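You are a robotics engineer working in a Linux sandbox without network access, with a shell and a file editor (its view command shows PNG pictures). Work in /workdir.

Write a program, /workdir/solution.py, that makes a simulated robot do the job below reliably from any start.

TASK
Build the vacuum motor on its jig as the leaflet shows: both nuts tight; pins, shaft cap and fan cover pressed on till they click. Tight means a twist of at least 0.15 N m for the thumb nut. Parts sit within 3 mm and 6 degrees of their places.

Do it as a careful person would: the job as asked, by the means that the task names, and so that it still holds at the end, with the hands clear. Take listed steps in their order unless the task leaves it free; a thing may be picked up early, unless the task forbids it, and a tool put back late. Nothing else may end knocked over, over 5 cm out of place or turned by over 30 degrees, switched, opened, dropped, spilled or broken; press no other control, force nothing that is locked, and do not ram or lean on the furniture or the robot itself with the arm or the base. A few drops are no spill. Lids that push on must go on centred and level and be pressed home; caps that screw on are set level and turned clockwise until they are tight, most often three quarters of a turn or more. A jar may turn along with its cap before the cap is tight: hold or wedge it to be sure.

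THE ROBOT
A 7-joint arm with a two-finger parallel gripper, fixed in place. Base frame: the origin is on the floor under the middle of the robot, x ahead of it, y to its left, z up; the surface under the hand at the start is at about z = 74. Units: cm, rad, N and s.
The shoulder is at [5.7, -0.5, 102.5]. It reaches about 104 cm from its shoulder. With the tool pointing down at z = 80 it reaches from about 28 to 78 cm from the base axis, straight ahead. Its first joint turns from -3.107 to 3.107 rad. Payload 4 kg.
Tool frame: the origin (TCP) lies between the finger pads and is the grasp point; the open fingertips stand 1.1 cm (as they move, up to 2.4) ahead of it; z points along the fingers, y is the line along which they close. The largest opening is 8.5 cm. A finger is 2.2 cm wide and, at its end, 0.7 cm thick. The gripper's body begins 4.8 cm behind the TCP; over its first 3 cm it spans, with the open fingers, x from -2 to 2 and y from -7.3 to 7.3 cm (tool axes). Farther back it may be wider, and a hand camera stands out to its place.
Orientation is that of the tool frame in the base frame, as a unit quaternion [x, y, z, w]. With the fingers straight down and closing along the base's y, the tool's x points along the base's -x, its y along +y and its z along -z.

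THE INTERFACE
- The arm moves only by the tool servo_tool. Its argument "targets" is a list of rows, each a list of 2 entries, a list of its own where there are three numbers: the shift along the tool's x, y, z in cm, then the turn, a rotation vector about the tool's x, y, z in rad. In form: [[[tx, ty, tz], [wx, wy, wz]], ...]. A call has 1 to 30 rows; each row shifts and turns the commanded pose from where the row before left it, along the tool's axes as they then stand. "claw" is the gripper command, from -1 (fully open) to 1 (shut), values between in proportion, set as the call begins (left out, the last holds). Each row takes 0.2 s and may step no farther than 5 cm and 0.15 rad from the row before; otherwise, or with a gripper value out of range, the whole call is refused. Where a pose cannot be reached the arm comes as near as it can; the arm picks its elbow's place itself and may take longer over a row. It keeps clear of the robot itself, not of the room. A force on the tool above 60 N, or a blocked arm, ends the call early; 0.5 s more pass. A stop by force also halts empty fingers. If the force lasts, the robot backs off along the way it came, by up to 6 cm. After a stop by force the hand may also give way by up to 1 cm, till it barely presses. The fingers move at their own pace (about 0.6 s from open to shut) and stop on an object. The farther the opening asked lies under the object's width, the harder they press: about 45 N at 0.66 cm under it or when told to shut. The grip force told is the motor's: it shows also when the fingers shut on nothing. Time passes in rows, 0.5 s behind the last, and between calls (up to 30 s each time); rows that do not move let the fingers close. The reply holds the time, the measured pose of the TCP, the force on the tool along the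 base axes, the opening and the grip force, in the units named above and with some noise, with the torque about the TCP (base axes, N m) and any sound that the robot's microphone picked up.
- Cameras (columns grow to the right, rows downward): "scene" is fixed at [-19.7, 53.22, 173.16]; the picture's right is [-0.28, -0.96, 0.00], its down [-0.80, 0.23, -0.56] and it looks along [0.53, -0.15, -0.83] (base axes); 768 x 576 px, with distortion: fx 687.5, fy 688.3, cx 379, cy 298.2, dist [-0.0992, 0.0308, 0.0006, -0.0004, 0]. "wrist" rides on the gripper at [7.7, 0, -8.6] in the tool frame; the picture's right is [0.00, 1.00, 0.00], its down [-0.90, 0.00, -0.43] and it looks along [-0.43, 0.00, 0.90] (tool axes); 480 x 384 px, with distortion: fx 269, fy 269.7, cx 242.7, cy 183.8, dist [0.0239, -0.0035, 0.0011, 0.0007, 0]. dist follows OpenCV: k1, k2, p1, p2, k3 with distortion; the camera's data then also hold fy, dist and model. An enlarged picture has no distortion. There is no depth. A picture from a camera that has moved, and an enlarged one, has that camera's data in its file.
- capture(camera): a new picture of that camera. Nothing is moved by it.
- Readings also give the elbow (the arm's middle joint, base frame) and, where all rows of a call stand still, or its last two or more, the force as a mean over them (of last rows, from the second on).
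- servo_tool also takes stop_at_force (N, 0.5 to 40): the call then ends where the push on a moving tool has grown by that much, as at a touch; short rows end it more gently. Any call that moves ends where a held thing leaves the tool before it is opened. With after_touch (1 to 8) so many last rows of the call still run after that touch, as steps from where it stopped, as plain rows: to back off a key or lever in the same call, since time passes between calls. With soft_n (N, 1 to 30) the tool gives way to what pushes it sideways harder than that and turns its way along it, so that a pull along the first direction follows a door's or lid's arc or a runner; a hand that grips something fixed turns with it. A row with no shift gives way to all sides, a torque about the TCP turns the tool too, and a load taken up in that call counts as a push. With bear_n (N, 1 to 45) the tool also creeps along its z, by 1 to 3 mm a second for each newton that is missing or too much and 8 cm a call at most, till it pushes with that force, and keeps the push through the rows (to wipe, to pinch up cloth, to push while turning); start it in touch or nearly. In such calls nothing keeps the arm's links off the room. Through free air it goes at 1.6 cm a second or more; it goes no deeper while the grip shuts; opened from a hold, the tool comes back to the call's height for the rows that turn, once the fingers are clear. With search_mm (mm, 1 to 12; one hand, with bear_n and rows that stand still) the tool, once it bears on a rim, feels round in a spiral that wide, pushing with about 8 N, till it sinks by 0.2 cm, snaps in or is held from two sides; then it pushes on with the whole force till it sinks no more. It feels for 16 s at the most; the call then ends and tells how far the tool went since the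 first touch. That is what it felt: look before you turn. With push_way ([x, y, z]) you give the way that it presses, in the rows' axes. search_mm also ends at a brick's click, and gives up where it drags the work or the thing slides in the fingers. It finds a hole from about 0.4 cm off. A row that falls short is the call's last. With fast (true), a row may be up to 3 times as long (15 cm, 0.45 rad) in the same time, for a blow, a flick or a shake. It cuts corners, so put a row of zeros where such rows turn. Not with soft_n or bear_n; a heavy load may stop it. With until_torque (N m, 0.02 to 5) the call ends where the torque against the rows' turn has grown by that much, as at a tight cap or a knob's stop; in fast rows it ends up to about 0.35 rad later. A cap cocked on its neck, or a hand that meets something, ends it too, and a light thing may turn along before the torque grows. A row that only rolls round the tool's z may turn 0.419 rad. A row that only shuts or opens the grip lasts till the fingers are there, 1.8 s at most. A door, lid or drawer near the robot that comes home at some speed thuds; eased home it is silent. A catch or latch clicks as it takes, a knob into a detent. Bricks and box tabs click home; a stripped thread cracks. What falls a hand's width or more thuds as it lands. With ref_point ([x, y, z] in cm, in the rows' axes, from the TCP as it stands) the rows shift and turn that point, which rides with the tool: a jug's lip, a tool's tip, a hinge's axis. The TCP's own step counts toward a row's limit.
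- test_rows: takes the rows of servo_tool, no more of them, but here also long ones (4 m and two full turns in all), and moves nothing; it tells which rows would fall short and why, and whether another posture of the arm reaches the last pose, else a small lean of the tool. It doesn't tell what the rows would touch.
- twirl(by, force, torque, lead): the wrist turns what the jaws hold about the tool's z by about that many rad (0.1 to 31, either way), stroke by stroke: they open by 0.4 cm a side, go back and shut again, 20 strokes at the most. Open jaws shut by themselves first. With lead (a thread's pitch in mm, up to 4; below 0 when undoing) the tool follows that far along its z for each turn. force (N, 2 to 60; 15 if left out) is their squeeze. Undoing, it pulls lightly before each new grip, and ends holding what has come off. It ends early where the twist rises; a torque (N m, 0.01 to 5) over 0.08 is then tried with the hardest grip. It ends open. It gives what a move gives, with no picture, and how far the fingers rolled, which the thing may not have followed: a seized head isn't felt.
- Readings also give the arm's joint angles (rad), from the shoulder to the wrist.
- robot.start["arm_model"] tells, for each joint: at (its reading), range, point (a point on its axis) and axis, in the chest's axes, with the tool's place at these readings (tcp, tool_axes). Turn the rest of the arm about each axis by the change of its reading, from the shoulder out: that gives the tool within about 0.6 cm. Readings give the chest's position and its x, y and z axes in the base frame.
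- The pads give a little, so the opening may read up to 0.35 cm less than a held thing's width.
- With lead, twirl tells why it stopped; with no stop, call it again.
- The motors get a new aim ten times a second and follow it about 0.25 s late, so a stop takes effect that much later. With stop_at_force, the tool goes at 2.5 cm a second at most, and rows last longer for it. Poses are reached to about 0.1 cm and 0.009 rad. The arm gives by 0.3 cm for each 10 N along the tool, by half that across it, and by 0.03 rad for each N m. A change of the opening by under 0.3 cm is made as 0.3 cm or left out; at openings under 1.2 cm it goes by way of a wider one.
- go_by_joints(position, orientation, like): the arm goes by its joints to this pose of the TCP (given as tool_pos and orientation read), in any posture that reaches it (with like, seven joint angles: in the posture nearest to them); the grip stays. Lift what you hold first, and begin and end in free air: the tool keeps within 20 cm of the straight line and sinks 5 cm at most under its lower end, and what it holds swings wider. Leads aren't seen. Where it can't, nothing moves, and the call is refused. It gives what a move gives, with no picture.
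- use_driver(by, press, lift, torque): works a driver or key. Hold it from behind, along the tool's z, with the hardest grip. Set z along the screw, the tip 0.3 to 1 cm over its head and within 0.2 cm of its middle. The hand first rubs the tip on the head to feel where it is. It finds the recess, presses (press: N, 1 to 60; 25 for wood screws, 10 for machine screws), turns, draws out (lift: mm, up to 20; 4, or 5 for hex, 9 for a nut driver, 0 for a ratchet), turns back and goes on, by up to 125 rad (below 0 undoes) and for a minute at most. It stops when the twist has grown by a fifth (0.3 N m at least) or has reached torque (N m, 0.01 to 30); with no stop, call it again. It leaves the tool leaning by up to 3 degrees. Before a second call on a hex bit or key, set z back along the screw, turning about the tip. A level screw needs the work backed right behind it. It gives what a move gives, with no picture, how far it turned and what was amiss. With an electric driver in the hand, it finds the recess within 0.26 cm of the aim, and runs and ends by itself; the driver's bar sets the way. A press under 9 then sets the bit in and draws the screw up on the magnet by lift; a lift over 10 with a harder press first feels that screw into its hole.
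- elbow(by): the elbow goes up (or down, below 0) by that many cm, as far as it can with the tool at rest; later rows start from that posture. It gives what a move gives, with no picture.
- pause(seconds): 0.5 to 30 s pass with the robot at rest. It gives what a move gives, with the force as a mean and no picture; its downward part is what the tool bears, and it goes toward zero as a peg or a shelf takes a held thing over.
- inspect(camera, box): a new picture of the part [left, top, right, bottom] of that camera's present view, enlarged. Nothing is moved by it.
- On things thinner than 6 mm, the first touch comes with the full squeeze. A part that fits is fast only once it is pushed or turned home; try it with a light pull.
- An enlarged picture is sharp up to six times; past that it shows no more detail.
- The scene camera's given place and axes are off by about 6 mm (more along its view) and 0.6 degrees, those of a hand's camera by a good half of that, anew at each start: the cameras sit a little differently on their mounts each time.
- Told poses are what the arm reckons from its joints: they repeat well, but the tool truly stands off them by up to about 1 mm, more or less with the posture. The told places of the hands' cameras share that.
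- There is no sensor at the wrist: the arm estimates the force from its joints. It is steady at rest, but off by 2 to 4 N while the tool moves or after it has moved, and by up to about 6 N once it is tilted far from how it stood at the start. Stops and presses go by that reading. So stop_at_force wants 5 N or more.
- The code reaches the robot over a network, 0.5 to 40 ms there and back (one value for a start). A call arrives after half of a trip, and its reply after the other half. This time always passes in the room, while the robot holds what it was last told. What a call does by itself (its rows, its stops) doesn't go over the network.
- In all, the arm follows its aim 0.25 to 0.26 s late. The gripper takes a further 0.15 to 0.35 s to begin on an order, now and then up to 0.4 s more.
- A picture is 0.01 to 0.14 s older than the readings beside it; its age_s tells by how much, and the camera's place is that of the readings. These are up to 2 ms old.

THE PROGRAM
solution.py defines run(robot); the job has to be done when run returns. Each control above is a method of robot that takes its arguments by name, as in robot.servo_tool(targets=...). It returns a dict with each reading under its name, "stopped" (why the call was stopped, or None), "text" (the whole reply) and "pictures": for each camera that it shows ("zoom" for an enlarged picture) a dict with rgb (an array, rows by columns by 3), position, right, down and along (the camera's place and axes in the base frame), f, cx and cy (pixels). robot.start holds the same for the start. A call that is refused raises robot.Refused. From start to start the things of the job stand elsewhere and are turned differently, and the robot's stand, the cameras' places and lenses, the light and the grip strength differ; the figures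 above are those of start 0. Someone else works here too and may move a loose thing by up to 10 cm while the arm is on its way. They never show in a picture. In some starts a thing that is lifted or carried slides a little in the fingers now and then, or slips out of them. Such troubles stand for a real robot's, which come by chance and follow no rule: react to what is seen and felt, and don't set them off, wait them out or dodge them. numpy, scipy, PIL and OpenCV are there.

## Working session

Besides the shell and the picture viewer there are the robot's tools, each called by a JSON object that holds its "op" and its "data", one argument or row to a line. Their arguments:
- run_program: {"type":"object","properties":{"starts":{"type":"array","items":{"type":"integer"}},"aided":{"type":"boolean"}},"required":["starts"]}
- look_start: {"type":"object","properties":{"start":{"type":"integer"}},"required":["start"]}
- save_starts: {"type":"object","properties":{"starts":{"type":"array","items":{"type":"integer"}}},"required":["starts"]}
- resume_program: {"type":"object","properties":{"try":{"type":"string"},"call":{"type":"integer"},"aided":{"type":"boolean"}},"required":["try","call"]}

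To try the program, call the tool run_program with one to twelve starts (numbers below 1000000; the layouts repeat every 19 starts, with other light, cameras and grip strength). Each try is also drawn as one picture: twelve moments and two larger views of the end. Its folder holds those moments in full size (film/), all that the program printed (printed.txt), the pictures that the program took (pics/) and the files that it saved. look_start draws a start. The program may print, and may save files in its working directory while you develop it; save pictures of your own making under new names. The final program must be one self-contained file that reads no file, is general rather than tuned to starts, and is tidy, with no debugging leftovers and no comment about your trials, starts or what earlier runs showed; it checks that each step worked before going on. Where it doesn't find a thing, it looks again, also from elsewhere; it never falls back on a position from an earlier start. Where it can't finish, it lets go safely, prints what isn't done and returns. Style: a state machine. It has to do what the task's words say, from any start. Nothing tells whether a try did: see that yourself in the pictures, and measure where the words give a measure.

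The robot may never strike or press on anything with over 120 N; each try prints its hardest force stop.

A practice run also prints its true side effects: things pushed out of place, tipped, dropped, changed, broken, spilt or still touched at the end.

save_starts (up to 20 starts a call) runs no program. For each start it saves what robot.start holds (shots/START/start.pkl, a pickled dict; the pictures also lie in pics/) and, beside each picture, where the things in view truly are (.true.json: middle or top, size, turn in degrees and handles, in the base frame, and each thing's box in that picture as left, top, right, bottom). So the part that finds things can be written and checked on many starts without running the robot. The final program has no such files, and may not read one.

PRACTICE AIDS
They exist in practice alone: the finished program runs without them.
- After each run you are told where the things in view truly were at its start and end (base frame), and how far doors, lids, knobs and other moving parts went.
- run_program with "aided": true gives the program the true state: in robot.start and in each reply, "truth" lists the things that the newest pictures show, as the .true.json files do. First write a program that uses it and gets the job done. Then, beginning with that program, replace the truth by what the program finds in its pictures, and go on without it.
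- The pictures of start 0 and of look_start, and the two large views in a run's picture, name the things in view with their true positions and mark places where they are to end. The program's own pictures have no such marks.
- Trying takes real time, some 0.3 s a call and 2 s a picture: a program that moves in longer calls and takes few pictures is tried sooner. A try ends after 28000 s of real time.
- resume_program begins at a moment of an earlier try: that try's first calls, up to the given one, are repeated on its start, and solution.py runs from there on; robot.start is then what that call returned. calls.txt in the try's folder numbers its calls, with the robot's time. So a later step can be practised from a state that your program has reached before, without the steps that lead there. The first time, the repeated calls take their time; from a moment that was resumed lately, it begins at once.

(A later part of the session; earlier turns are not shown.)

View /tmp/v/f.png

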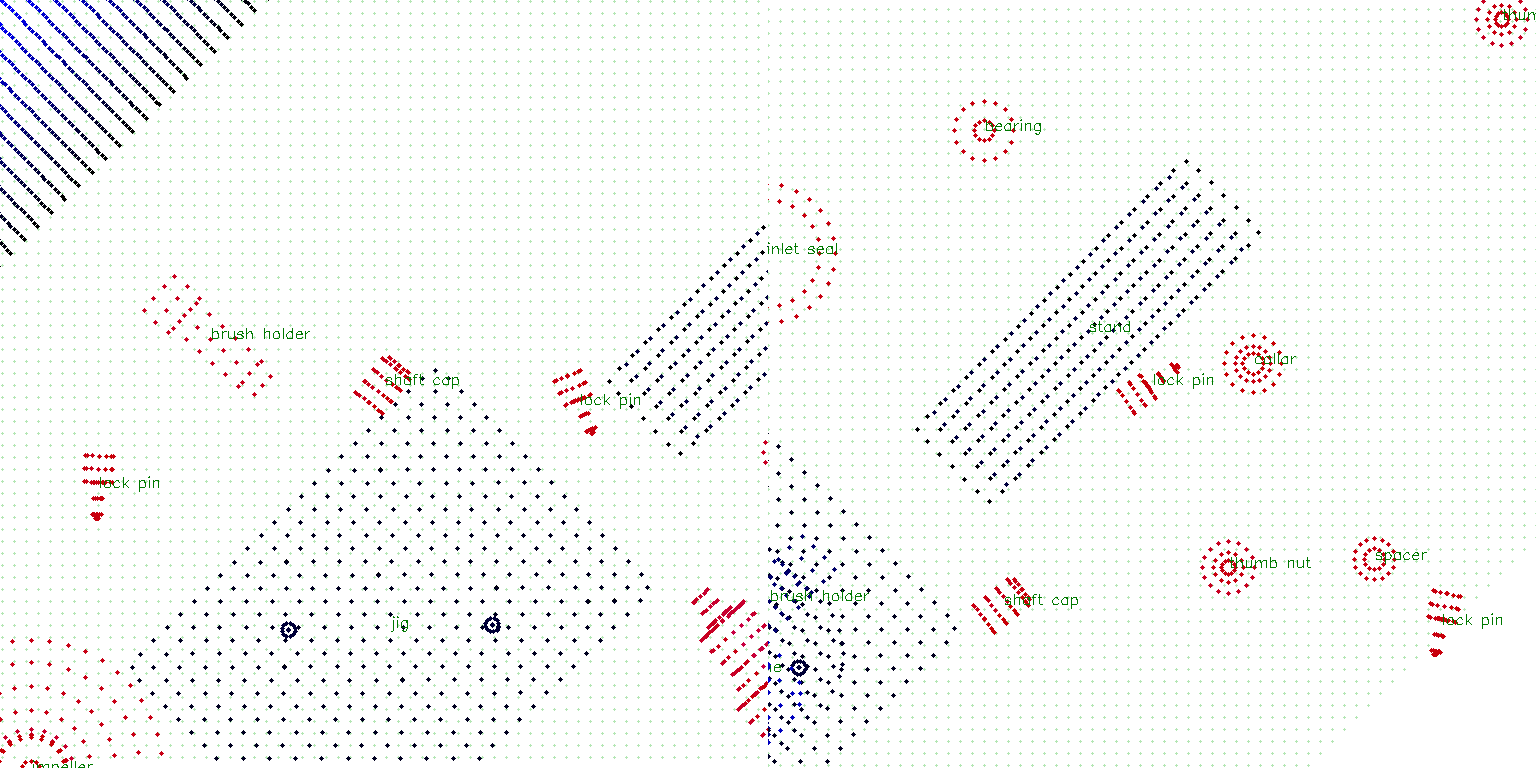

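```bash
cd /workdir; ls dev; wc -l dev/m*.py
```

```text
__pycache__
benches
build.py
cal2.py
calib0.py
dbg.py
delta0.npy
ed.py
fake.py
leaf.py
lg.sh
look.py
m1_geometry.py
m2_shapes.py
m3_parts.py
m4_vision.py
m5_finder.py
m6_hand.py
m7_arm.py
m8_bench.py
m9_plan.py
ma_build.py
mb_job.py
meas.py
meas2.py
meas3.py
meas4.py
mkb.py
mont.py
old_m9.py
old_ma.py
old_vision.py
py
sm.py
sv.py
t1.py
tf.py
tf2.py
tl.py
top.py
tp.py
tp2.py
tp3.py
use.sh
util.py
x0.py
x1.py
    99 dev/m1_geometry.py
    98 dev/m2_shapes.py
   204 dev/m3_parts.py
   241 dev/m4_vision.py
   134 dev/m5_finder.py
   130 dev/m6_hand.py
   136 dev/m7_arm.py
   206 dev/m8_bench.py
   234 dev/m9_plan.py
   174 dev/ma_build.py
   341 dev/mb_job.py
    37 dev/meas.py
    61 dev/meas2.py
    24 dev/meas3.py
    20 dev/meas4.py
     7 dev/mkb.py
    12 dev/mont.py
  2158 total
```

```bash
cd /workdir; cat dev/m1_geometry.py dev/m2*.py
```

```text
"""Builds the vacuum motor on its jig, step by step as the leaflet shows.

Units are cm, rad and N. A pose is a 4 x 4 matrix; unless a name says otherwise it is in the base frame.
"""
from copy import copy
from functools import cached_property, lru_cache

import cv2
import numpy as np
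from scipy import ndimage
from scipy.spatial.transform import Rotation

X, Y, Z = np.eye(3)


class Trouble(Exception):
    """A step did not go as it should; it may be tried again."""


# ---------------------------------------------------------------- poses

def turn(vector):
    return cv2.Rodrigues(np.asarray(vector, float))[0]


def pose(position=(0, 0, 0), axes=None):
    T = np.eye(4)
    T[:3, 3] = position
    if axes is not None:
        T[:3, :3] = axes
    return T


def shift(x=0.0, y=0.0, z=0.0):
    return pose((x, y, z))


def spin(axis, angle):
    return pose(axes=turn(np.asarray(axis, float) * angle))


def inverse(T):
    return pose(-T[:3, :3].T @ T[:3, 3], T[:3, :3].T)


def carry(T, points):
    return np.asarray(points, float) @ T[:3, :3].T + T[:3, 3]


def nudge(step):
    """The pose made of a shift (the first three numbers) and a rotation vector (the last three)."""
    return pose(step[:3], turn(step[3:]))


def step_of(T):
    return np.concatenate([T[:3, 3], Rotation.from_matrix(T[:3, :3]).as_rotvec()])


def unit(vector):
    return np.asarray(vector, float) / max(np.linalg.norm(vector), 1e-9)


def wrap(angle, period=2 * np.pi):
    return (angle + period / 2) % period - period / 2


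def heading(vector):
    return np.arctan2(vector[1], vector[0])


def level(angle):
    return np.array([np.cos(angle), np.sin(angle), 0.0])


def between(a, b):
    """The least rotation that takes direction a to direction b."""
    axis = np.cross(a, b)
    return turn(unit(axis) * np.arctan2(np.linalg.norm(axis), np.dot(a, b)))


def angle_between(a, b):
    return np.arctan2(np.linalg.norm(np.cross(a, b)), np.dot(a, b))


def apart(A, B):
    return np.linalg.norm(A[:3, 3] - B[:3, 3])


def offsets(place, goal, way):
    """How far a pose is from the goal along the goal's way and across it, and by how much it is tilted."""
    off = inverse(goal) @ place
    height = off[:3, 3] @ way
    return height, np.linalg.norm(off[:3, 3] - height * way), angle_between(off[:3, 2], Z)


def hand_axes(yaw, pitch=0.0):
    """Fingers down with the camera toward yaw, then pitched so that they point toward the camera's side."""
    x = level(yaw)
    return np.column_stack([x, np.cross(-Z, x), -Z]) @ turn(Y * pitch)
from m1_geometry import *


# ---------------------------------------------------------------- shapes

class Round:
    """A cylinder, tube or cone along z. With top_radius the radius runs from radius at low to that at high."""

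    def __init__(self, radius, low, high, colour=None, bore=0.0, at=(0.0, 0.0), top_radius=None):
        self.radius, self.low, self.high, self.colour, self.bore, self.at = radius, low, high, colour, bore, at
        self.slope = 0.0 if top_radius is None else (top_radius - radius) / (high - low)

    def distance(self, points):
        r = np.hypot(points[..., 0] - self.at[0], points[..., 1] - self.at[1])
        z = points[..., 2]
        side = (r - self.radius - self.slope * (z - self.low)) / np.hypot(1.0, self.slope)
        if self.bore:
            side = np.maximum(side, self.bore - r)
        return corner_distance(side, np.maximum(self.low - z, z - self.high))

    def skin(self):
        """Points spread over its outside."""
        heights = np.linspace(self.low, self.high, 2 + int((self.high - self.low) / 0.8))
        rings = [(self.radius + self.slope * (z - self.low), z) for z in heights]
        rings += [(r, z) for radius, z in (rings[0], rings[-1]) for r in np.arange(self.bore + 0.01, radius, 1.0)]
        return np.vstack([circle(r, z, self.at, 4 * int(3 + 1.5 * r))[:, :3] for r, z in rings])


class Box:
    """A box between the given limits, with its upright corners rounded."""

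    def __init__(self, xs, ys, zs, colour=None, corner=0.0):
        limits = np.sort(np.array([xs, ys, zs], float), axis=1)
        self.middle, self.half = limits.mean(1), (limits[:, 1] - limits[:, 0]) / 2
        self.colour, self.corner = colour, corner

    def distance(self, points):
        over = np.abs(points - self.middle) - self.half
        side = corner_distance(over[..., 0] + self.corner, over[..., 1] + self.corner) - self.corner
        return corner_distance(side, over[..., 2])

    def skin(self, spacing=0.8):
        """Points spread over its outside."""
        grid = np.stack(np.meshgrid(*[np.linspace(-1, 1, 2 + int(2 * h / spacing)) for h in self.half]), -1)
        points = grid[np.abs(grid).max(-1) == 1] * self.half
        core = np.clip(points[:, :2], self.corner - self.half[:2], self.half[:2] - self.corner)
        out = points[:, :2] - core
        points[:, :2] = core + out * np.minimum(1, self.corner / (np.linalg.norm(out, axis=1)[:, None] + 1e-9))
        return self.middle + points


def corner_distance(a, b):
    return np.hypot(np.maximum(a, 0), np.maximum(b, 0)) + np.minimum(np.maximum(a, b), 0)


def distance_to(solids, points):
    """Signed distance from each point to the nearest of the solids."""
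    return np.min([solid.distance(points) for solid in solids], axis=0)


def circle(radius, z, at=(0.0, 0.0), count=None, arc=(0.0, 2 * np.pi)):
    """Edge samples, one to a row: a point and the edge's direction there."""
    count = count or int(np.clip(radius * 16, 20, 64))
    a = arc[0] + np.arange(count) / count * (arc[1] - arc[0])
    c, s = np.cos(a), np.sin(a)
    return np.column_stack([at[0] + radius * c, at[1] + radius * s, np.full(count, z), -s, c, np.zeros(count)])


def line(start, end, count=None):
    start, end = np.array(start, float), np.array(end, float)
    count = count or int(np.clip(np.linalg.norm(end - start) * 4, 5, 24))
    along = ((np.arange(count) + 0.5) / count)[:, None]
    return np.hstack([start + along * (end - start), np.tile(unit(end - start), (count, 1))])


def rectangle(xs, ys, z, corner=0.0):
    """The straight parts of a level rectangle's sides."""
    (x0, x1), (y0, y1) = sorted(xs), sorted(ys)
    return np.vstack([line((x0 + corner, y, z), (x1 - corner, y, z)) for y in (y0, y1)]
                     + [line((x, y0 + corner, z), (x, y1 - corner, z)) for x in (x0, x1)])


def both_ways(edges):
    """The edges and their copy half a turn round z."""
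    edges = np.vstack(edges)
    return np.vstack([edges, edges * [-1, -1, 1, -1, -1, 1]])


def placed(T, edges):
    return np.hstack([carry(T, edges[:, :3]), edges[:, 3:] @ T[:3, :3].T])


def flanks(cylinder, eye):
    """The two straight outlines of a cylinder as it is seen from eye."""
    offset = eye[:2] - cylinder.at
    half = np.arccos(min(1.0, cylinder.radius / max(np.linalg.norm(offset), 1e-6)))
    sides = [np.append(cylinder.at, 0) + cylinder.radius * level(heading(offset) + s * half) for s in (-1, 1)]
    return np.vstack([line(p + Z * cylinder.low, p + Z * cylinder.high, 10) for p in sides])
```

```bash
cd /workdir; cat dev/m3_parts.py
```

```text
from m2_shapes import *


# ---------------------------------------------------------------- the things on the bench

UPRIGHT, LYING, INVERTED = np.eye(4), spin(Y, np.pi / 2), spin(Y, np.pi)


class Kind:
    """A thing's shape, with its origin on its axis at its foot as the leaflet shows it.

    solids: what it is made of. paint: colour patches on it. edges: what a picture shows of it.
    barrels: its cylinders whose straight outlines show. period: the turn about z after which it looks the same
    (0 for a round thing). rests: the ways in which it may lie, the usual one first.
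    """

    def __init__(self, name, solids, edges, paint=(), barrels=(), period=0.0, rests=(UPRIGHT,)):
        self.name, self.solids, self.paint, self.period = name, list(solids), list(paint), period
        self.edges = np.vstack(edges)
        self.barrels = [self.solids[k] for k in barrels]
        self.skin = np.vstack([solid.skin() for solid in self.solids])
        self.middle = (self.skin.min(0) + self.skin.max(0)) / 2
        self.radius = np.linalg.norm(self.skin - self.middle, axis=1).max()
        self.height = self.skin[:, 2].max()
        self.rests = [self.settled(rest) for rest in rests]

    def settled(self, rest):
        """The rest's pose over a floor at z = 0, with the thing's middle above the origin."""
        x, y, _ = carry(rest, self.middle)
        return shift(-x, -y, -carry(rest, self.skin)[:, 2].min()) @ rest

    def outline(self, eye):
        return np.vstack([self.edges] + [flanks(barrel, eye) for barrel in self.barrels])


class Thing:
    """One thing of a kind, where it was last seen or put."""

    def __init__(self, kind, place):
        self.kind, self.pose = kind, place

    @property
    def middle(self):
        return carry(self.pose, self.kind.middle)

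    @property
    def skin(self):
        return carry(self.pose, self.kind.skin)

    def distance(self, points):
        return distance_to(self.kind.solids, carry(inverse(self.pose), points))


class Assembly:
    """Things that move as one, taken as a kind whose own frame is the base frame."""

    def __init__(self, things):
        self.solids = list(things)
        self.skin = np.vstack([thing.skin for thing in things])
        self.middle = (self.skin.min(0) + self.skin.max(0)) / 2
        self.radius = np.linalg.norm(self.skin - self.middle, axis=1).max()

    def outline(self, eye):
        return np.vstack([placed(thing.pose, thing.kind.outline(carry(inverse(thing.pose), eye)))
                          for thing in self.solids])


def hole(radius, z, at=(0.0, 0.0)):
    return Round(radius, z - 0.1, z + 0.01, "dark", at=at)


PLATE_TOP = 1.5
JIG_PIN = np.array([3.1, -2.9])
ROD = np.array([0.0, 3.5])
PIN_HOLE = np.array([4.7, 0.0])
SCREWS = [(a * 7.8, b * 5.3) for a in (-1, 1) for b in (-1, 1)]
VENTS = [4.7 * level(a)[:2] for a in np.radians([-45, -15, 15, 45])]
SOCKET = np.array([4.71, 0.0])
PIN_RESTS = [(-5.6, 0.0), (-1.2, 0.0)]
SIDES = (-1, 1)

JIG = Kind(
    "jig",
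    [Box((-9, 9), (-6.5, 6.5), (0, PLATE_TOP), "pale", 0.6)]
    + [Round(0.28, PLATE_TOP, 2.7, at=s * JIG_PIN) for s in SIDES],
    [rectangle((-8.98, 8.98), (-6.48, 6.48), 1.44, 1.0)] + [circle(0.2, PLATE_TOP, at, 12) for at in SCREWS],
    barrels=(1, 2), period=np.pi)

STAND = Kind(
    "stand",
    [Box((-7, 7), (-2.2, 2.2), (0, 3.15), "dim", 0.3), Box((-8, 8), (-2.2, 2.2), (0, 0.3), None, 0.3)],
    [rectangle((-7, 7), (-2.19, 2.19), 3.15, 0.4), circle(1.25, 3.13, SOCKET, 40),
     *[circle(0.22, 3.05, at, 14) for at in PIN_RESTS], *[circle(0.32, 3.15, at, 14) for at in PIN_RESTS]],
    paint=[hole(1.2, 3.15, SOCKET)], period=2 * np.pi)

LEAFLET = Kind(
    "leaflet",
    [Box((-21.1, 21.1), (0, 30), (-0.2, 0), "pale")],
    [rectangle((-21.1, 21.1), (0, 30), 0)] + [line((-20, y, 0), (20, y, 0)) for y in (0.8, 9.5, 18.3, 27.0)],
    period=2 * np.pi)
LEAFLET_TILT = spin(X, np.radians(60))

FRAME = Kind(
    "end frame",
    [Round(0.24, 5.2, 11.6, at=s * ROD) for s in SIDES] + [Round(0.5, 0.6, 5.2, at=s * ROD) for s in SIDES]
    + [Box((s * 2.2, s * 5.5), (-1.04, 1.04), (0, 4.16), "dim") for s in SIDES]
    + [Box((-5.68, 5.68), (-4.58, 4.58), (0, 0.6), "dim", 2.9), Round(1.75, 0, 1.52, "dim", bore=1.32)],
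    [both_ways([line((-2.7, 4.58, 0.6), (2.7, 4.58, 0.6), 12), circle(0.313, 0.6, JIG_PIN),
                circle(2.95, 0.6, (2.7, 1.6), 10, (0.1, 1.6)), circle(2.95, 0.6, (-2.7, 1.6), 10, (1.7, 3.2)),
                circle(0.675, 0.6, (2.9, 2.7)), rectangle((2.21, 5.51), (-1.04, 1.04), 4.16),
                circle(0.23, 4.16, PIN_HOLE, 12), circle(0.5, 5.2, ROD, 12), circle(0.145, 11.7, ROD, 8)]),
     circle(1.757, 1.52), circle(1.327, 1.52)],
    barrels=(0, 1, 2, 3), period=np.pi)

BEARING = Kind(
    "bearing",
    [Round(1.235, 0, 0.8, "pale", bore=0.41)],
    [circle(radius, z, count=32) for radius, z in ((1.075, 0.81), (0.656, 0.81), (0.417, 0.72), (1.235, 0.76))],
    paint=[Round(1.075, -0.01, 0.81, "red", bore=0.656), Round(0.4, 0.1, 0.7, "dark")])

STATOR = Kind(
    "stator",
    [Box((-2.9, 2.9), (-4.15, 4.15), (0.8, 3.76), "dim", 1.7), Round(2.9, 0, 4.6, bore=2.2, at=(0, 0))],
    [both_ways([line((2.9, -2.3, 3.77), (2.9, 2.3, 3.77), 14), line((-1, 4.15, 3.77), (1, 4.15, 3.77), 8),
                circle(1.7, 3.77, (1.2, 2.45), 8, (0.2, 1.4)), circle(1.7, 3.77, (-1.2, 2.45), 8, (1.75, 2.95)),
                circle(0.286, 3.73, ROD), circle(2.15, 3.73, count=10, arc=(-0.4, 0.4))])],
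    paint=[Round(2.1, 3.7, 3.8, "dark")]
    + [Round(0.35, 4.0, 4.62, "warm", at=s * 2.58 * level(a)[:2]) for s in SIDES for a in np.linspace(0.8, 2.34, 9)],
    period=np.pi)

ROTOR = Kind(
    "rotor",
    [Round(0.4, 0, 1.18, "pale"), Round(1.19, 1.38, 3.33, "warm"), Round(1.98, 4.55, 7.5, "dim"),
     Round(0.6, 8.9, 9.55, "pale"), Round(0.4, 9.55, 13.8, "pale"), Round(0.6, 1.18, 1.38),
     Round(1.1, 3.33, 4.55, "warm", top_radius=1.75), Round(1.8, 7.5, 8.6, "warm", top_radius=1.5),
     Round(1.5, 8.6, 8.9, top_radius=0.7)],
    [circle(0.36, 0, count=14), circle(1.19, 1.42), circle(1.19, 3.33), circle(1.98, 4.55), circle(1.98, 7.5),
     circle(0.6, 9.55, count=14), circle(0.36, 13.83, count=14)],
    barrels=(0, 1, 2, 3, 4), rests=(LYING,))

HOLDER = Kind(
    "brush holder",
    [Box((-2.7, 0.93), (-0.7, 0.7), (0, 1.4), "warm"), Box((0.93, 2.39), (-1, 1), (0, 1.37), "dark", 0.15),
     Box((-3.41, -2.7), (-0.5, 0.5), (0.2, 1.2), "dim")],
    [rectangle((-2.7, 0.935), (-0.7, 0.7), 1.41, 0.1), rectangle((0.935, 2.39), (-0.995, 0.995), 1.37, 0.2),
     rectangle((-3.41, -2.7), (-0.5, 0.5), 1.2, 0.1), circle(0.267, 1.38)],
    paint=[hole(0.3, 1.4)], period=2 * np.pi)

PIN = Kind(
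    "lock pin",
    [Round(0.585, 1.5, 2.59, "red"), Round(0.197, 0.15, 1.5, "red"), Round(0.05, 0, 0.15, "red", top_radius=0.197)],
    [circle(0.585, 1.5), circle(0.585, 2.52), circle(0.52, 2.59), circle(0.08, 0, count=8)],
    barrels=(0, 1), rests=(LYING,))

BRACKET = Kind(
    "fan bracket",
    [Round(6.39, 1.59, 1.78, "dim"), Round(5.91, 1.78, 2.08, "dim", bore=0.69),
     Round(1.77, 2.08, 2.94, "dim", bore=1.32), Box((-2.9, 2.9), (-4.2, 4.2), (0, 1.59), None, 1.7)],
    [circle(6.395, 1.78), circle(1.773, 2.95), circle(1.322, 2.9), circle(0.69, 2.3),
     both_ways([circle(0.272, 2.09, ROD, 14)] + [circle(0.371, 2.09, at, 12) for at in VENTS])],
    paint=[hole(0.65, 2.3)] + [Round(0.37, 2.0, 2.1, "hole", at=s * at) for s in SIDES for at in VENTS],
    period=np.pi)

NUT = Kind(
    "thumb nut",
    [Round(1.07, 0.8, 1.65, "warm", bore=0.27), Round(0.61, 0, 0.8, "warm", bore=0.27)],
    [circle(1.072, 1.64, count=32), circle(0.273, 1.64), circle(0.613, 0)],
    paint=[Round(0.27, 0.05, 1.6, "dark")], barrels=(0, 1))

SPACER = Kind(
    "spacer",
    [Round(0.85, 0, 0.95, "warm", bore=0.42)],
    [circle(0.85, 0.94, count=32), circle(0.425, 0.93), circle(0.85, 0.05)],
    paint=[Round(0.42, 0.1, 0.9, "dark")], barrels=(0,))

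IMPELLER = Kind(
    "impeller",
    [Round(5.49, 0, 1.0, "pale", bore=1.53), Round(1.78, 1.0, 2.11, bore=1.53), Round(1.53, 0, 0.25, bore=0.42)],
    [circle(5.49, 1.01), circle(1.533, 2.11, count=40), circle(1.78, 2.11), circle(0.42, 0.22)],
    paint=[hole(0.42, 0.25)])

COLLAR = Kind(
    "collar",
    [Round(0.74, 0.17, 0.87, "pale", bore=0.42), Round(1.19, 0, 0.17, "pale", bore=0.42)],
    [circle(1.194, 0.16, count=32), circle(0.428, 0.86), circle(0.73, 0.86)],
    paint=[Round(0.42, 0.1, 0.8, "dark")], barrels=(0,))

CAP = Kind(
    "shaft cap",
    [Round(0.7, 0, 1.8, "warm"), Round(0.7, 1.8, 2.0, "warm", top_radius=0.51)],
    [circle(0.698, 0), circle(0.42, 0), circle(0.51, 2.0), circle(0.698, 1.8)],
    barrels=(0,), rests=(LYING, UPRIGHT))

COVER = Kind(
    "fan cover",
    [Round(6.3, 0, 3.45, bore=2.0), Round(6.15, 3.45, 4.25, "pale", bore=2.0, top_radius=2.3),
     Round(2.17, 4.2, 5.47, bore=1.98)],
    [circle(6.25, 3.5), circle(1.983, 5.5, count=48), circle(2.17, 5.45)],
    paint=[hole(1.6, 5.0)])

SEAL = Kind(
    "inlet seal",
    [Round(2.89, 0.05, 0.92, "blue", bore=2.24)],
    [circle(2.894, 0.9), circle(2.242, 0.9), circle(2.894, 0.12), circle(2.242, 0.12)])
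```

```bash
cd /workdir; cat dev/m4_vision.py dev/m5_finder.py
```

```text
from m3_parts import *


# ---------------------------------------------------------------- pictures and how a shape is fitted to them

def ramp(value, low, high):
    return np.clip((value - low) / (high - low), 0.0, 1.0)


def eye_of(data):
    axes = Rotation.from_matrix(np.column_stack([data["right"], data["down"], data["along"]])).as_matrix()
    return pose(data["position"], axes)


class Picture:
    """An undistorted picture with the pose of its camera (x right, y down, z along the view).

    hand is the gripper as it stood at that moment, for it may hide things.
    """

    def __init__(self, data, eye, hand=None):
        self.rgb, self.f = data["rgb"], data["f"]
        self.centre = np.array([data["cx"], data["cy"]])
        self.size = np.array(self.rgb.shape[1::-1])
        self.eye, self.hand = eye, hand
        self.tone = cv2.GaussianBlur(np.log(self.rgb.astype(np.float32) + 25), (0, 0), 0.8)
        self.grains = {}

    def project(self, points):
        seen = (points - self.eye[:3, 3]) @ self.eye[:3, :3]
        return self.centre + self.f * seen[..., :2] / np.maximum(seen[..., 2:], 0.5)

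    def inside(self, pixels, margin=2):
        near = np.abs(pixels - (self.size - 1) / 2) <= (self.size - 1) / 2 - margin
        return near[..., 0] & near[..., 1]

    def scale(self, point):
        """Pixels to the cm at that point."""
        return self.f / max((point - self.eye[:3, 3]) @ self.eye[:3, 2], 0.5)

    def read(self, layer, pixels, outside=0.0):
        """The layer's values at the pixels."""
        index = np.rint(pixels).astype(np.int32)
        values = layer[np.clip(index[..., 1], 0, self.size[1] - 1), np.clip(index[..., 0], 0, self.size[0] - 1)]
        return np.where(self.inside(pixels, 0), values, np.float32(outside))

    def normals(self, points, directions):
        along = self.project(points + 0.01 * directions) - self.project(points)
        along /= np.maximum(np.linalg.norm(along, axis=-1, keepdims=True), 1e-9)
        return along[..., ::-1] * [1, -1]

    def grain(self, blur):
        """Edges as complex numbers: the size tells how clear one is, the angle is twice that of its normal."""
        blur = 1.5 ** round(np.log(max(blur, 0.7)) / np.log(1.5))
        if blur not in self.grains:
            self.grains = dict(list(self.grains.items())[-2:])
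            tone = cv2.GaussianBlur(self.tone, (0, 0), blur)
            slope = (cv2.Sobel(tone, -1, 1, 0) + 1j * cv2.Sobel(tone, -1, 0, 1)) * (np.hypot(blur, 1.0) / 8)
            field = (slope ** 2).sum(2)
            self.grains[blur] = (field / (np.abs(field) + 0.09 ** 2)).astype(np.complex64)
        return self.grains[blur]

    def agreement(self, pixels, normals, blur):
        """How well edges with these normals lie at the pixels, from -1 to 1."""
        return (self.read(self.grain(blur), pixels) * (normals[..., 0] - 1j * normals[..., 1]) ** 2).real

    @cached_property
    def colours(self):
        """How much each pixel is of each named colour, from 0 to 1."""
        red, green, blue = np.moveaxis(np.log(cv2.GaussianBlur(self.rgb.astype(np.float32), (0, 0), 0.8) + 10), 2, 0)
        warm, cold, light = red - green, blue - green, np.maximum(np.maximum(red, green), blue)
        shades = {"mat": ramp(-warm, 0.14, 0.28) * ramp(-cold, 0.0, 0.1),
                  "red": ramp(warm, 0.25, 0.5) * ramp(warm + 2 * cold, -0.2, 0.2),
                  "blue": ramp(cold, 0.15, 0.35) * ramp(-warm, 0.15, 0.35),
                  "dark": ramp(np.percentile(light, 70) - light, 0.5, 1.1)}
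        shades["warm"] = ramp(warm - cold, 0.25, 0.6) * (1 - shades["red"])
        shades["dim"] = 1 - np.max([shades[name] for name in ("mat", "red", "blue", "warm")], axis=0)
        shades["pale"] = shades["dim"] * (1 - shades["dark"])
        shades["hole"] = np.maximum(shades["mat"], shades["dark"])
        return {name: shade.astype(np.float16) for name, shade in shades.items()}

    def edge_offsets(self, pixels, normals, reach):
        """How far along each normal the likeliest edge lies within reach (pixels), and how clear it is (0 to 1)."""
        count = int(np.ceil(reach)) + 2
        steps = np.arange(-count, count + 1.0)
        spots = pixels[:, None] + steps[:, None] * normals[:, None]
        side = normals[:, None, ::-1] * [1, -1]
        profile = sum(cv2.remap(self.tone, (spots + k * side).astype(np.float32), None, cv2.INTER_LINEAR,
                                borderMode=cv2.BORDER_REPLICATE) for k in (-1.5, 0.0, 1.5)) / 3
        slope = np.linalg.norm(profile[:, 2:] - profile[:, :-2], axis=2) / 2
        before, here, after = slope[:, :-2], slope[:, 1:-1], slope[:, 2:]
        clear = np.where((here >= before) & (here > after), here ** 2 / (here ** 2 + 0.045 ** 2), 0.0)
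        best = np.argmax(clear * here ** 0.3 * np.exp(-(steps[2:-2] / reach) ** 2), axis=1)
        pick = np.arange(len(pixels)), best
        fine = 0.5 * (before[pick] - after[pick]) / np.minimum(before[pick] - 2 * here[pick] + after[pick], -1e-9)
        return steps[2:-2][best] + np.clip(fine, -0.5, 0.5), clear[pick]


def in_sight(points, eye, things):
    """Which points none of the things hides from eye."""
    way = eye - points
    length = np.linalg.norm(way, axis=1)[:, None]
    rays = points[:, None] + (np.minimum(0.12 * 1.14 ** np.arange(42), length - 4.0) / length)[..., None] * way[:, None]
    hidden = np.zeros(rays.shape[:2], bool)
    for thing in things:
        near = np.linalg.norm(rays - thing.middle, axis=2) < thing.kind.radius
        if near.any():
            hidden[near] |= thing.distance(rays[near]) < -0.035
    return ~hidden.any(1)


def shown_edges(thing, picture, others=()):
    """The edge samples of the thing, in its own frame, that the picture should show."""
    eye = picture.eye[:3, 3]
    edges = thing.kind.outline(carry(inverse(thing.pose), eye))
    rays = edges[:, :3] - carry(inverse(thing.pose), eye)
    edges = edges[np.abs((rays * edges[:, 3:]).sum(1)) < 0.97 * np.linalg.norm(rays, axis=1)]
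    edges = edges[picture.inside(picture.project(carry(thing.pose, edges[:, :3])), 3)]
    screens = [thing] + [other for other in list(others) + [picture.hand] if other not in (None, thing)]
    return edges[in_sight(carry(thing.pose, edges[:, :3]), eye, screens)]


def misfits(picture, place, edges, reach):
    """For edge samples at that place: the points, how far the picture's edges lie off them (cm), how that changes
    as a point moves, and how clear the edges are. reach is in cm."""
    points = carry(place, edges[:, :3])
    if not len(points):
        return points, np.zeros(0), points, np.zeros(0)
    pixels, normals = picture.project(points), picture.normals(points, edges[:, 3:] @ place[:3, :3].T)
    scale = picture.scale(points.mean(0))
    offsets, clear = picture.edge_offsets(pixels, normals, np.clip(reach * scale, 1.5, 30))
    depth = (points - picture.eye[:3, 3]) @ picture.eye[:3, 2]
    slopes = np.column_stack([picture.f * normals, -((pixels - picture.centre) * normals).sum(1)])
    slopes = slopes @ picture.eye[:3, :3].T / (depth[:, None] * scale)
    return points, offsets / scale, slopes, clear * picture.inside(pixels)


def trust(picture, point, offsets, clear, reach):
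    """Weights for misfits, which fall off as they grow beyond what reach allows."""
    return clear / (1 + (offsets / max(reach / 2.5, 0.7 / picture.scale(point))) ** 2) ** 2


def seek(thing, views, spread, about):
    """The step, drawn within the spread, that lays the thing's edges best on those of the pictures."""
    dice, best, width = np.random.default_rng(0), np.zeros(6), np.array(spread, float)
    size = max(np.max(width[:3]), np.max(width[3:]) * thing.kind.radius * 0.6)
    while size > 0.08:
        steps = np.vstack([best, best + dice.normal(size=(700, 6)) * width])
        scores = -0.006 * ((steps / spread) ** 2).sum(1)
        turns = Rotation.from_rotvec(steps[:, 3:]).as_matrix()
        for picture, edges in views:
            edges = edges[::1 + len(edges) // 120]
            points = carry(thing.pose, edges[:, :3])
            moved = np.einsum("kij,nj->kni", turns, carry(inverse(about), points)) + steps[:, None, :3]
            normals = picture.normals(points, edges[:, 3:] @ thing.pose[:3, :3].T)
            blur = min(0.2 * size, 0.15 * thing.kind.radius) * picture.scale(thing.middle)
            scores += picture.agreement(picture.project(carry(about, moved)), normals, blur).mean(1) / len(views)
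        best, width, size = steps[np.argmax(scores)], width * 0.45, size * 0.45
    return best


def fit(thing, pictures, spread, others=(), about=None):
    """Fits the thing to the pictures. Gives its pose and the share of its edges that the pictures bear out.

    spread tells how far it may be off: shifts along and turns round the axes of the pose about, which is the
    thing's middle with the base's axes unless it is given.
    """
    spread = np.maximum(spread, 1e-4)
    about = pose(thing.middle) if about is None else about

    def views_at(place):
        views = [(picture, shown_edges(Thing(thing.kind, place), picture, screens)) for picture in pictures]
        return [view for view in views if len(view[1]) >= 12]

    def place_of(step):
        return about @ nudge(step) @ inverse(about) @ thing.pose

    screens = [other for other in others if other is not thing]
    views = views_at(thing.pose)
    if not views:
        return thing.pose, 0.0
    step = seek(thing, views, spread, about)
    views = views_at(place_of(step))
    for reach in (0.2, 0.15, 0.12, 0.09, 0.07, 0.06):
        matrix, pull = np.diag(spread ** -2.0), -step / spread ** 2
        for picture, edges in views:
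            points, offsets, slopes, clear = misfits(picture, place_of(step), edges, reach)
            slopes = slopes @ about[:3, :3]
            rows = np.hstack([slopes, np.cross(carry(inverse(about), points) - step[:3], slopes)])
            noise = 0.05 + 1.0 / picture.scale(thing.middle)
            weighted = rows.T * trust(picture, thing.middle, offsets, clear, reach) / noise ** 2
            matrix, pull = matrix + weighted @ rows, pull + weighted @ offsets
        step = step + np.linalg.solve(matrix, pull)
    return place_of(step), support(place_of(step), views)


def support(place, views):
    """The share of the edges in the views that lie on clear edges of the pictures."""
    shares = []
    for picture, edges in views:
        points = carry(place, edges[:, :3])
        normals = picture.normals(points, edges[:, 3:] @ place[:3, :3].T)
        shares.append(picture.agreement(picture.project(points), normals, 0.025 * picture.scale(points.mean(0))))
    shares = np.concatenate(shares + [[0.0]])
    return float(shares.sum() / max(len(shares), 40))


def traced(thing, picture):
    """The thing's kind with its edges moved onto those that the picture shows."""
    kind, edges = copy(thing.kind), shown_edges(thing, picture)
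    points, offsets, slopes, clear = misfits(picture, thing.pose, edges, 0.06)
    edges[:, :3] = carry(inverse(thing.pose), points + slopes * (offsets / (slopes ** 2).sum(1))[:, None])
    kind.edges, kind.barrels = edges[clear > 0.4], []
    return kind


def fit_mount(thing, pictures, others, pivot):
    """Fits a level thing together with how the camera leans about the pivot, a point in the camera's axes.
    Gives the thing's pose and that lean."""
    eyes, step = [picture.eye for picture in pictures], np.zeros(8)
    spread = np.array([2.0, 2.0, 1.0, 0.002, 0.002, 0.1, 0.005, 0.005])
    about, place = pose(thing.middle), thing.pose
    for slack, reach in ((0.5, 0.1), (0.1, 0.1), (0.0, 0.1), (0.0, 0.08), (0.0, 0.06), (0.0, 0.06)):
        matrix, pull = np.diag(spread ** -2.0), -step / spread ** 2
        for picture in pictures:
            seen = Thing(thing.kind, place)
            if slack:
                seen.pose, _ = fit(seen, [picture], slack * np.array([1, 1, 0.5, 0.02, 0.02, 0.06]), others=())
            edges = shown_edges(seen, picture, [other for other in others if other is not thing])
            points, offsets, slopes, clear = misfits(picture, seen.pose, edges, reach)
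            weights = trust(picture, thing.middle, offsets, clear, reach) / 0.06 ** 2
            offsets = offsets + (slopes * (points - carry(place, edges[:, :3]))).sum(1)
            leaning = np.cross(slopes @ picture.eye[:3, :3], carry(inverse(picture.eye), points) - pivot)
            rows = np.hstack([slopes, np.cross(points - about[:3, 3], slopes), leaning[:, :2]])
            matrix, pull = matrix + rows.T * weights @ rows, pull + rows.T * weights @ offsets
        step = step + np.linalg.solve(matrix, pull)
        place = about @ nudge(step[:6]) @ inverse(about) @ thing.pose
        lean = pose(pivot, turn([*step[6:], 0.0])) @ pose(-pivot)
        for picture, eye in zip(pictures, eyes):
            picture.eye = eye @ lean
    return place, lean
from m4_vision import *


# ---------------------------------------------------------------- finding things

class Likeness:
    """What a thing looks like from above in one of its rests: spots of each colour, spots beside it, and edges."""

    def __init__(self, kind, rest):
        self.kind, self.rest = kind, rest
        self.cell = np.clip(kind.radius / 22, 0.07, 0.3)
        span = np.arange(-kind.radius - 1, kind.radius + 1, self.cell)
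        heights = np.arange(carry(rest, kind.skin)[:, 2].max() + 0.005, 0, -0.07)
        grid = np.stack(np.meshgrid(span, span, heights, indexing="ij"), -1)
        own = carry(inverse(rest), grid)
        shapes = kind.paint + kind.solids
        within = np.stack([shape.distance(own) <= 0.03 for shape in shapes], -1)
        covered, first = within.any((2, 3)), within.any(3).argmax(2)
        rows, columns = np.indices(first.shape)
        tops = grid[rows, columns, first]
        names = np.array([shape.colour or "" for shape in shapes])[within[rows, columns, first].argmax(2)]
        self.spots = {}
        for name in sorted(set(names[covered]) - {""}):
            depth = ndimage.distance_transform_edt(covered & (names == name))
            if depth.max() * self.cell >= 0.2:
                self.spots[name] = thinned(tops[depth >= min(0.6 * depth.max(), 0.5 / self.cell)], 20)
        gap, nearest = ndimage.distance_transform_edt(~covered, return_indices=True)
        beside = np.dstack([tops[..., :2], tops[nearest[0], nearest[1], 2] * 0.7])
        self.beside = thinned(beside[np.abs(gap * self.cell - 0.6) < self.cell], 24)
        eye = np.array([0.01, 0.0, 500.0])
        edges = kind.outline(carry(inverse(rest), eye))
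        edges = thinned(edges[in_sight(carry(rest, edges[:, :3]), eye, [Thing(kind, rest)])], 60)
        self.edges = placed(rest, edges)
        self.edges = self.edges[np.abs(self.edges[:, 5]) < 0.7]
        self.pace = np.clip(kind.radius / 9, 0.2, 0.7)
        self.period = kind.period if abs(rest[2, 2]) > 0.99 else 2 * np.pi
        count = int(self.period * min(kind.radius / self.pace / 1.6, 5))
        self.yaws = np.linspace(0, self.period, max(count, 1), endpoint=False)

    def colouring(self, picture, places, beside=True):
        """How well the picture's colours suit the thing at each of the places (poses of the floor under it)."""
        def share(name, spots):
            points = np.einsum("kij,nj->kni", places[:, :3, :3], spots) + places[:, None, :3, 3]
            return picture.read(picture.colours[name], picture.project(points), 0.6).mean(1)

        shares = [share(name, spots) + 0.05 for name, spots in self.spots.items()]
        return np.prod(shares, axis=0) ** (1 / len(shares)) * (ramp(share("mat", self.beside), 0.1, 0.6) if beside else 1)

    def scan(self, picture, floor, shelf):
        """The likeliest places in one picture, with their scores: on the mat, or on top of the thing shelf."""
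        rays = (np.array([(0, 0), (1, 0), (0, 1), (1, 1)]) * picture.size - picture.centre) / picture.f
        rays = np.column_stack([rays, np.ones(4)]) @ picture.eye[:3, :3].T
        seen = picture.eye[:3, 3] + rays * ((floor - picture.eye[2, 3]) / np.minimum(rays[:, 2], -0.4))[:, None]
        seen, beside = (shelf.skin, False) if shelf else (seen, True)
        xs, ys = (np.arange(seen[:, k].min(), seen[:, k].max(), self.pace) for k in (0, 1))
        grid = np.stack(np.meshgrid(xs, ys, [floor]), -1).reshape(-1, 3)
        grid = grid[picture.inside(picture.project(grid + Z * self.edges[:, 2].mean()), 6)]
        grid = grid[shelf.distance(grid) < 0.1] if shelf else grid
        for name, spots in self.spots.items():
            grid = grid[self.has_near(picture, name, grid, spots)]
        if not len(grid):
            return []
        best = []
        for yaw in self.yaws:
            places = np.tile(spin(Z, yaw), (len(grid), 1, 1))
            places[:, :3, 3] = grid
            scores = self.colouring(picture, places, beside)
            places, scores = places[scores > 0.25], scores[scores > 0.25]
            if len(places):
                points = carry(spin(Z, yaw), self.edges[:, :3]) + places[:, None, :3, 3]
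                normals = picture.normals(points[len(points) // 2], carry(spin(Z, yaw), self.edges[:, 3:]))
                blur = 0.5 * self.pace * picture.scale(grid.mean(0))
                pixels = picture.project(points)
                shown = np.maximum(picture.inside(pixels).mean(1), 0.4)
                scores = scores * picture.agreement(pixels, normals, blur).mean(1) / shown ** 0.6
                best += [(scores[k], places[k]) for k in np.argsort(-scores)[:25] if scores[k] > 0.06]
        return best

    def has_near(self, picture, name, grid, spots):
        """Whether that colour shows near enough to each grid point for the thing to be there."""
        size = 2 * int(np.linalg.norm(spots[:, :2], axis=1).min() * picture.scale(grid.mean(0)) + 2) + 1 if len(grid) else 1
        layer = cv2.dilate(picture.colours[name].astype(np.float32), np.ones((min(size, 201),) * 2, np.uint8))
        return picture.read(layer, picture.project(grid + Z * spots[:, 2].mean())) > 0.3


def thinned(rows, count):
    return rows[np.unique(np.linspace(0, len(rows) - 1, count).astype(int))] if len(rows) else rows


@lru_cache(None)
def likeness_of(kind, index):
    return Likeness(kind, kind.rests[index])


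def sightings(kind, pictures, floor, others=(), rests=(0,), shelf=None, most=10):
    """Where the pictures seem to show a thing of that kind, best first, as pairs of a score and a thing."""
    guesses = [(score, place, likeness_of(kind, index)) for index in rests for picture in pictures
               for score, place in likeness_of(kind, index).scan(picture, floor, shelf)]
    tried, found = [], []
    for _, place, likeness in sorted(guesses, key=lambda guess: -guess[0]):
        thing = Thing(kind, place @ likeness.rest)
        if len(tried) == most:
            break
        turns = [abs(wrap(heading(place[:3, 0]) - heading(old[:3, 0]), likeness.period or 0.1))
                 for old, same in tried if same is likeness and apart(place, old) < 0.5 * kind.radius]
        if len(turns) > 1 or (turns and turns[0] < 0.4):
            continue
        if any(overlap(thing, other) for other in others):
            continue
        tried.append((place, likeness))
        shots = best_shots(thing, pictures)
        yaw = 0.15 * (len(likeness.yaws) > 1)
        thing.pose, borne = fit(thing, shots, (0.4, 0.4, 0.03, 0, 0, yaw), others)
        under = (thing.pose @ inverse(likeness.rest))[None]
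        found.append((borne * max(likeness.colouring(shot, under, not shelf)[0] for shot in shots), thing))
    return sorted(found, key=lambda pair: -pair[0])


def overlap(one, other):
    """Whether two things would stand in each other, so that one of them can't be there."""
    if np.linalg.norm(one.middle - other.middle) > one.kind.radius + other.kind.radius:
        return False
    small, large = sorted((one, other), key=lambda thing: thing.kind.radius)
    return np.mean(large.distance(small.skin) < 0.05) > 0.3 or np.linalg.norm(one.middle - other.middle) < 1.0


def best_shots(thing, pictures):
    """The one or two pictures that show the most of the thing, and from most nearly above."""
    def merit(picture):
        way = picture.eye[:3, 3] - thing.middle
        return picture.inside(picture.project(thing.skin)).mean() + 0.3 * unit(way)[2]

    ranked = sorted(pictures, key=merit, reverse=True)
    return [picture for picture in ranked[:2] if merit(picture) > merit(ranked[0]) - 0.15]
```

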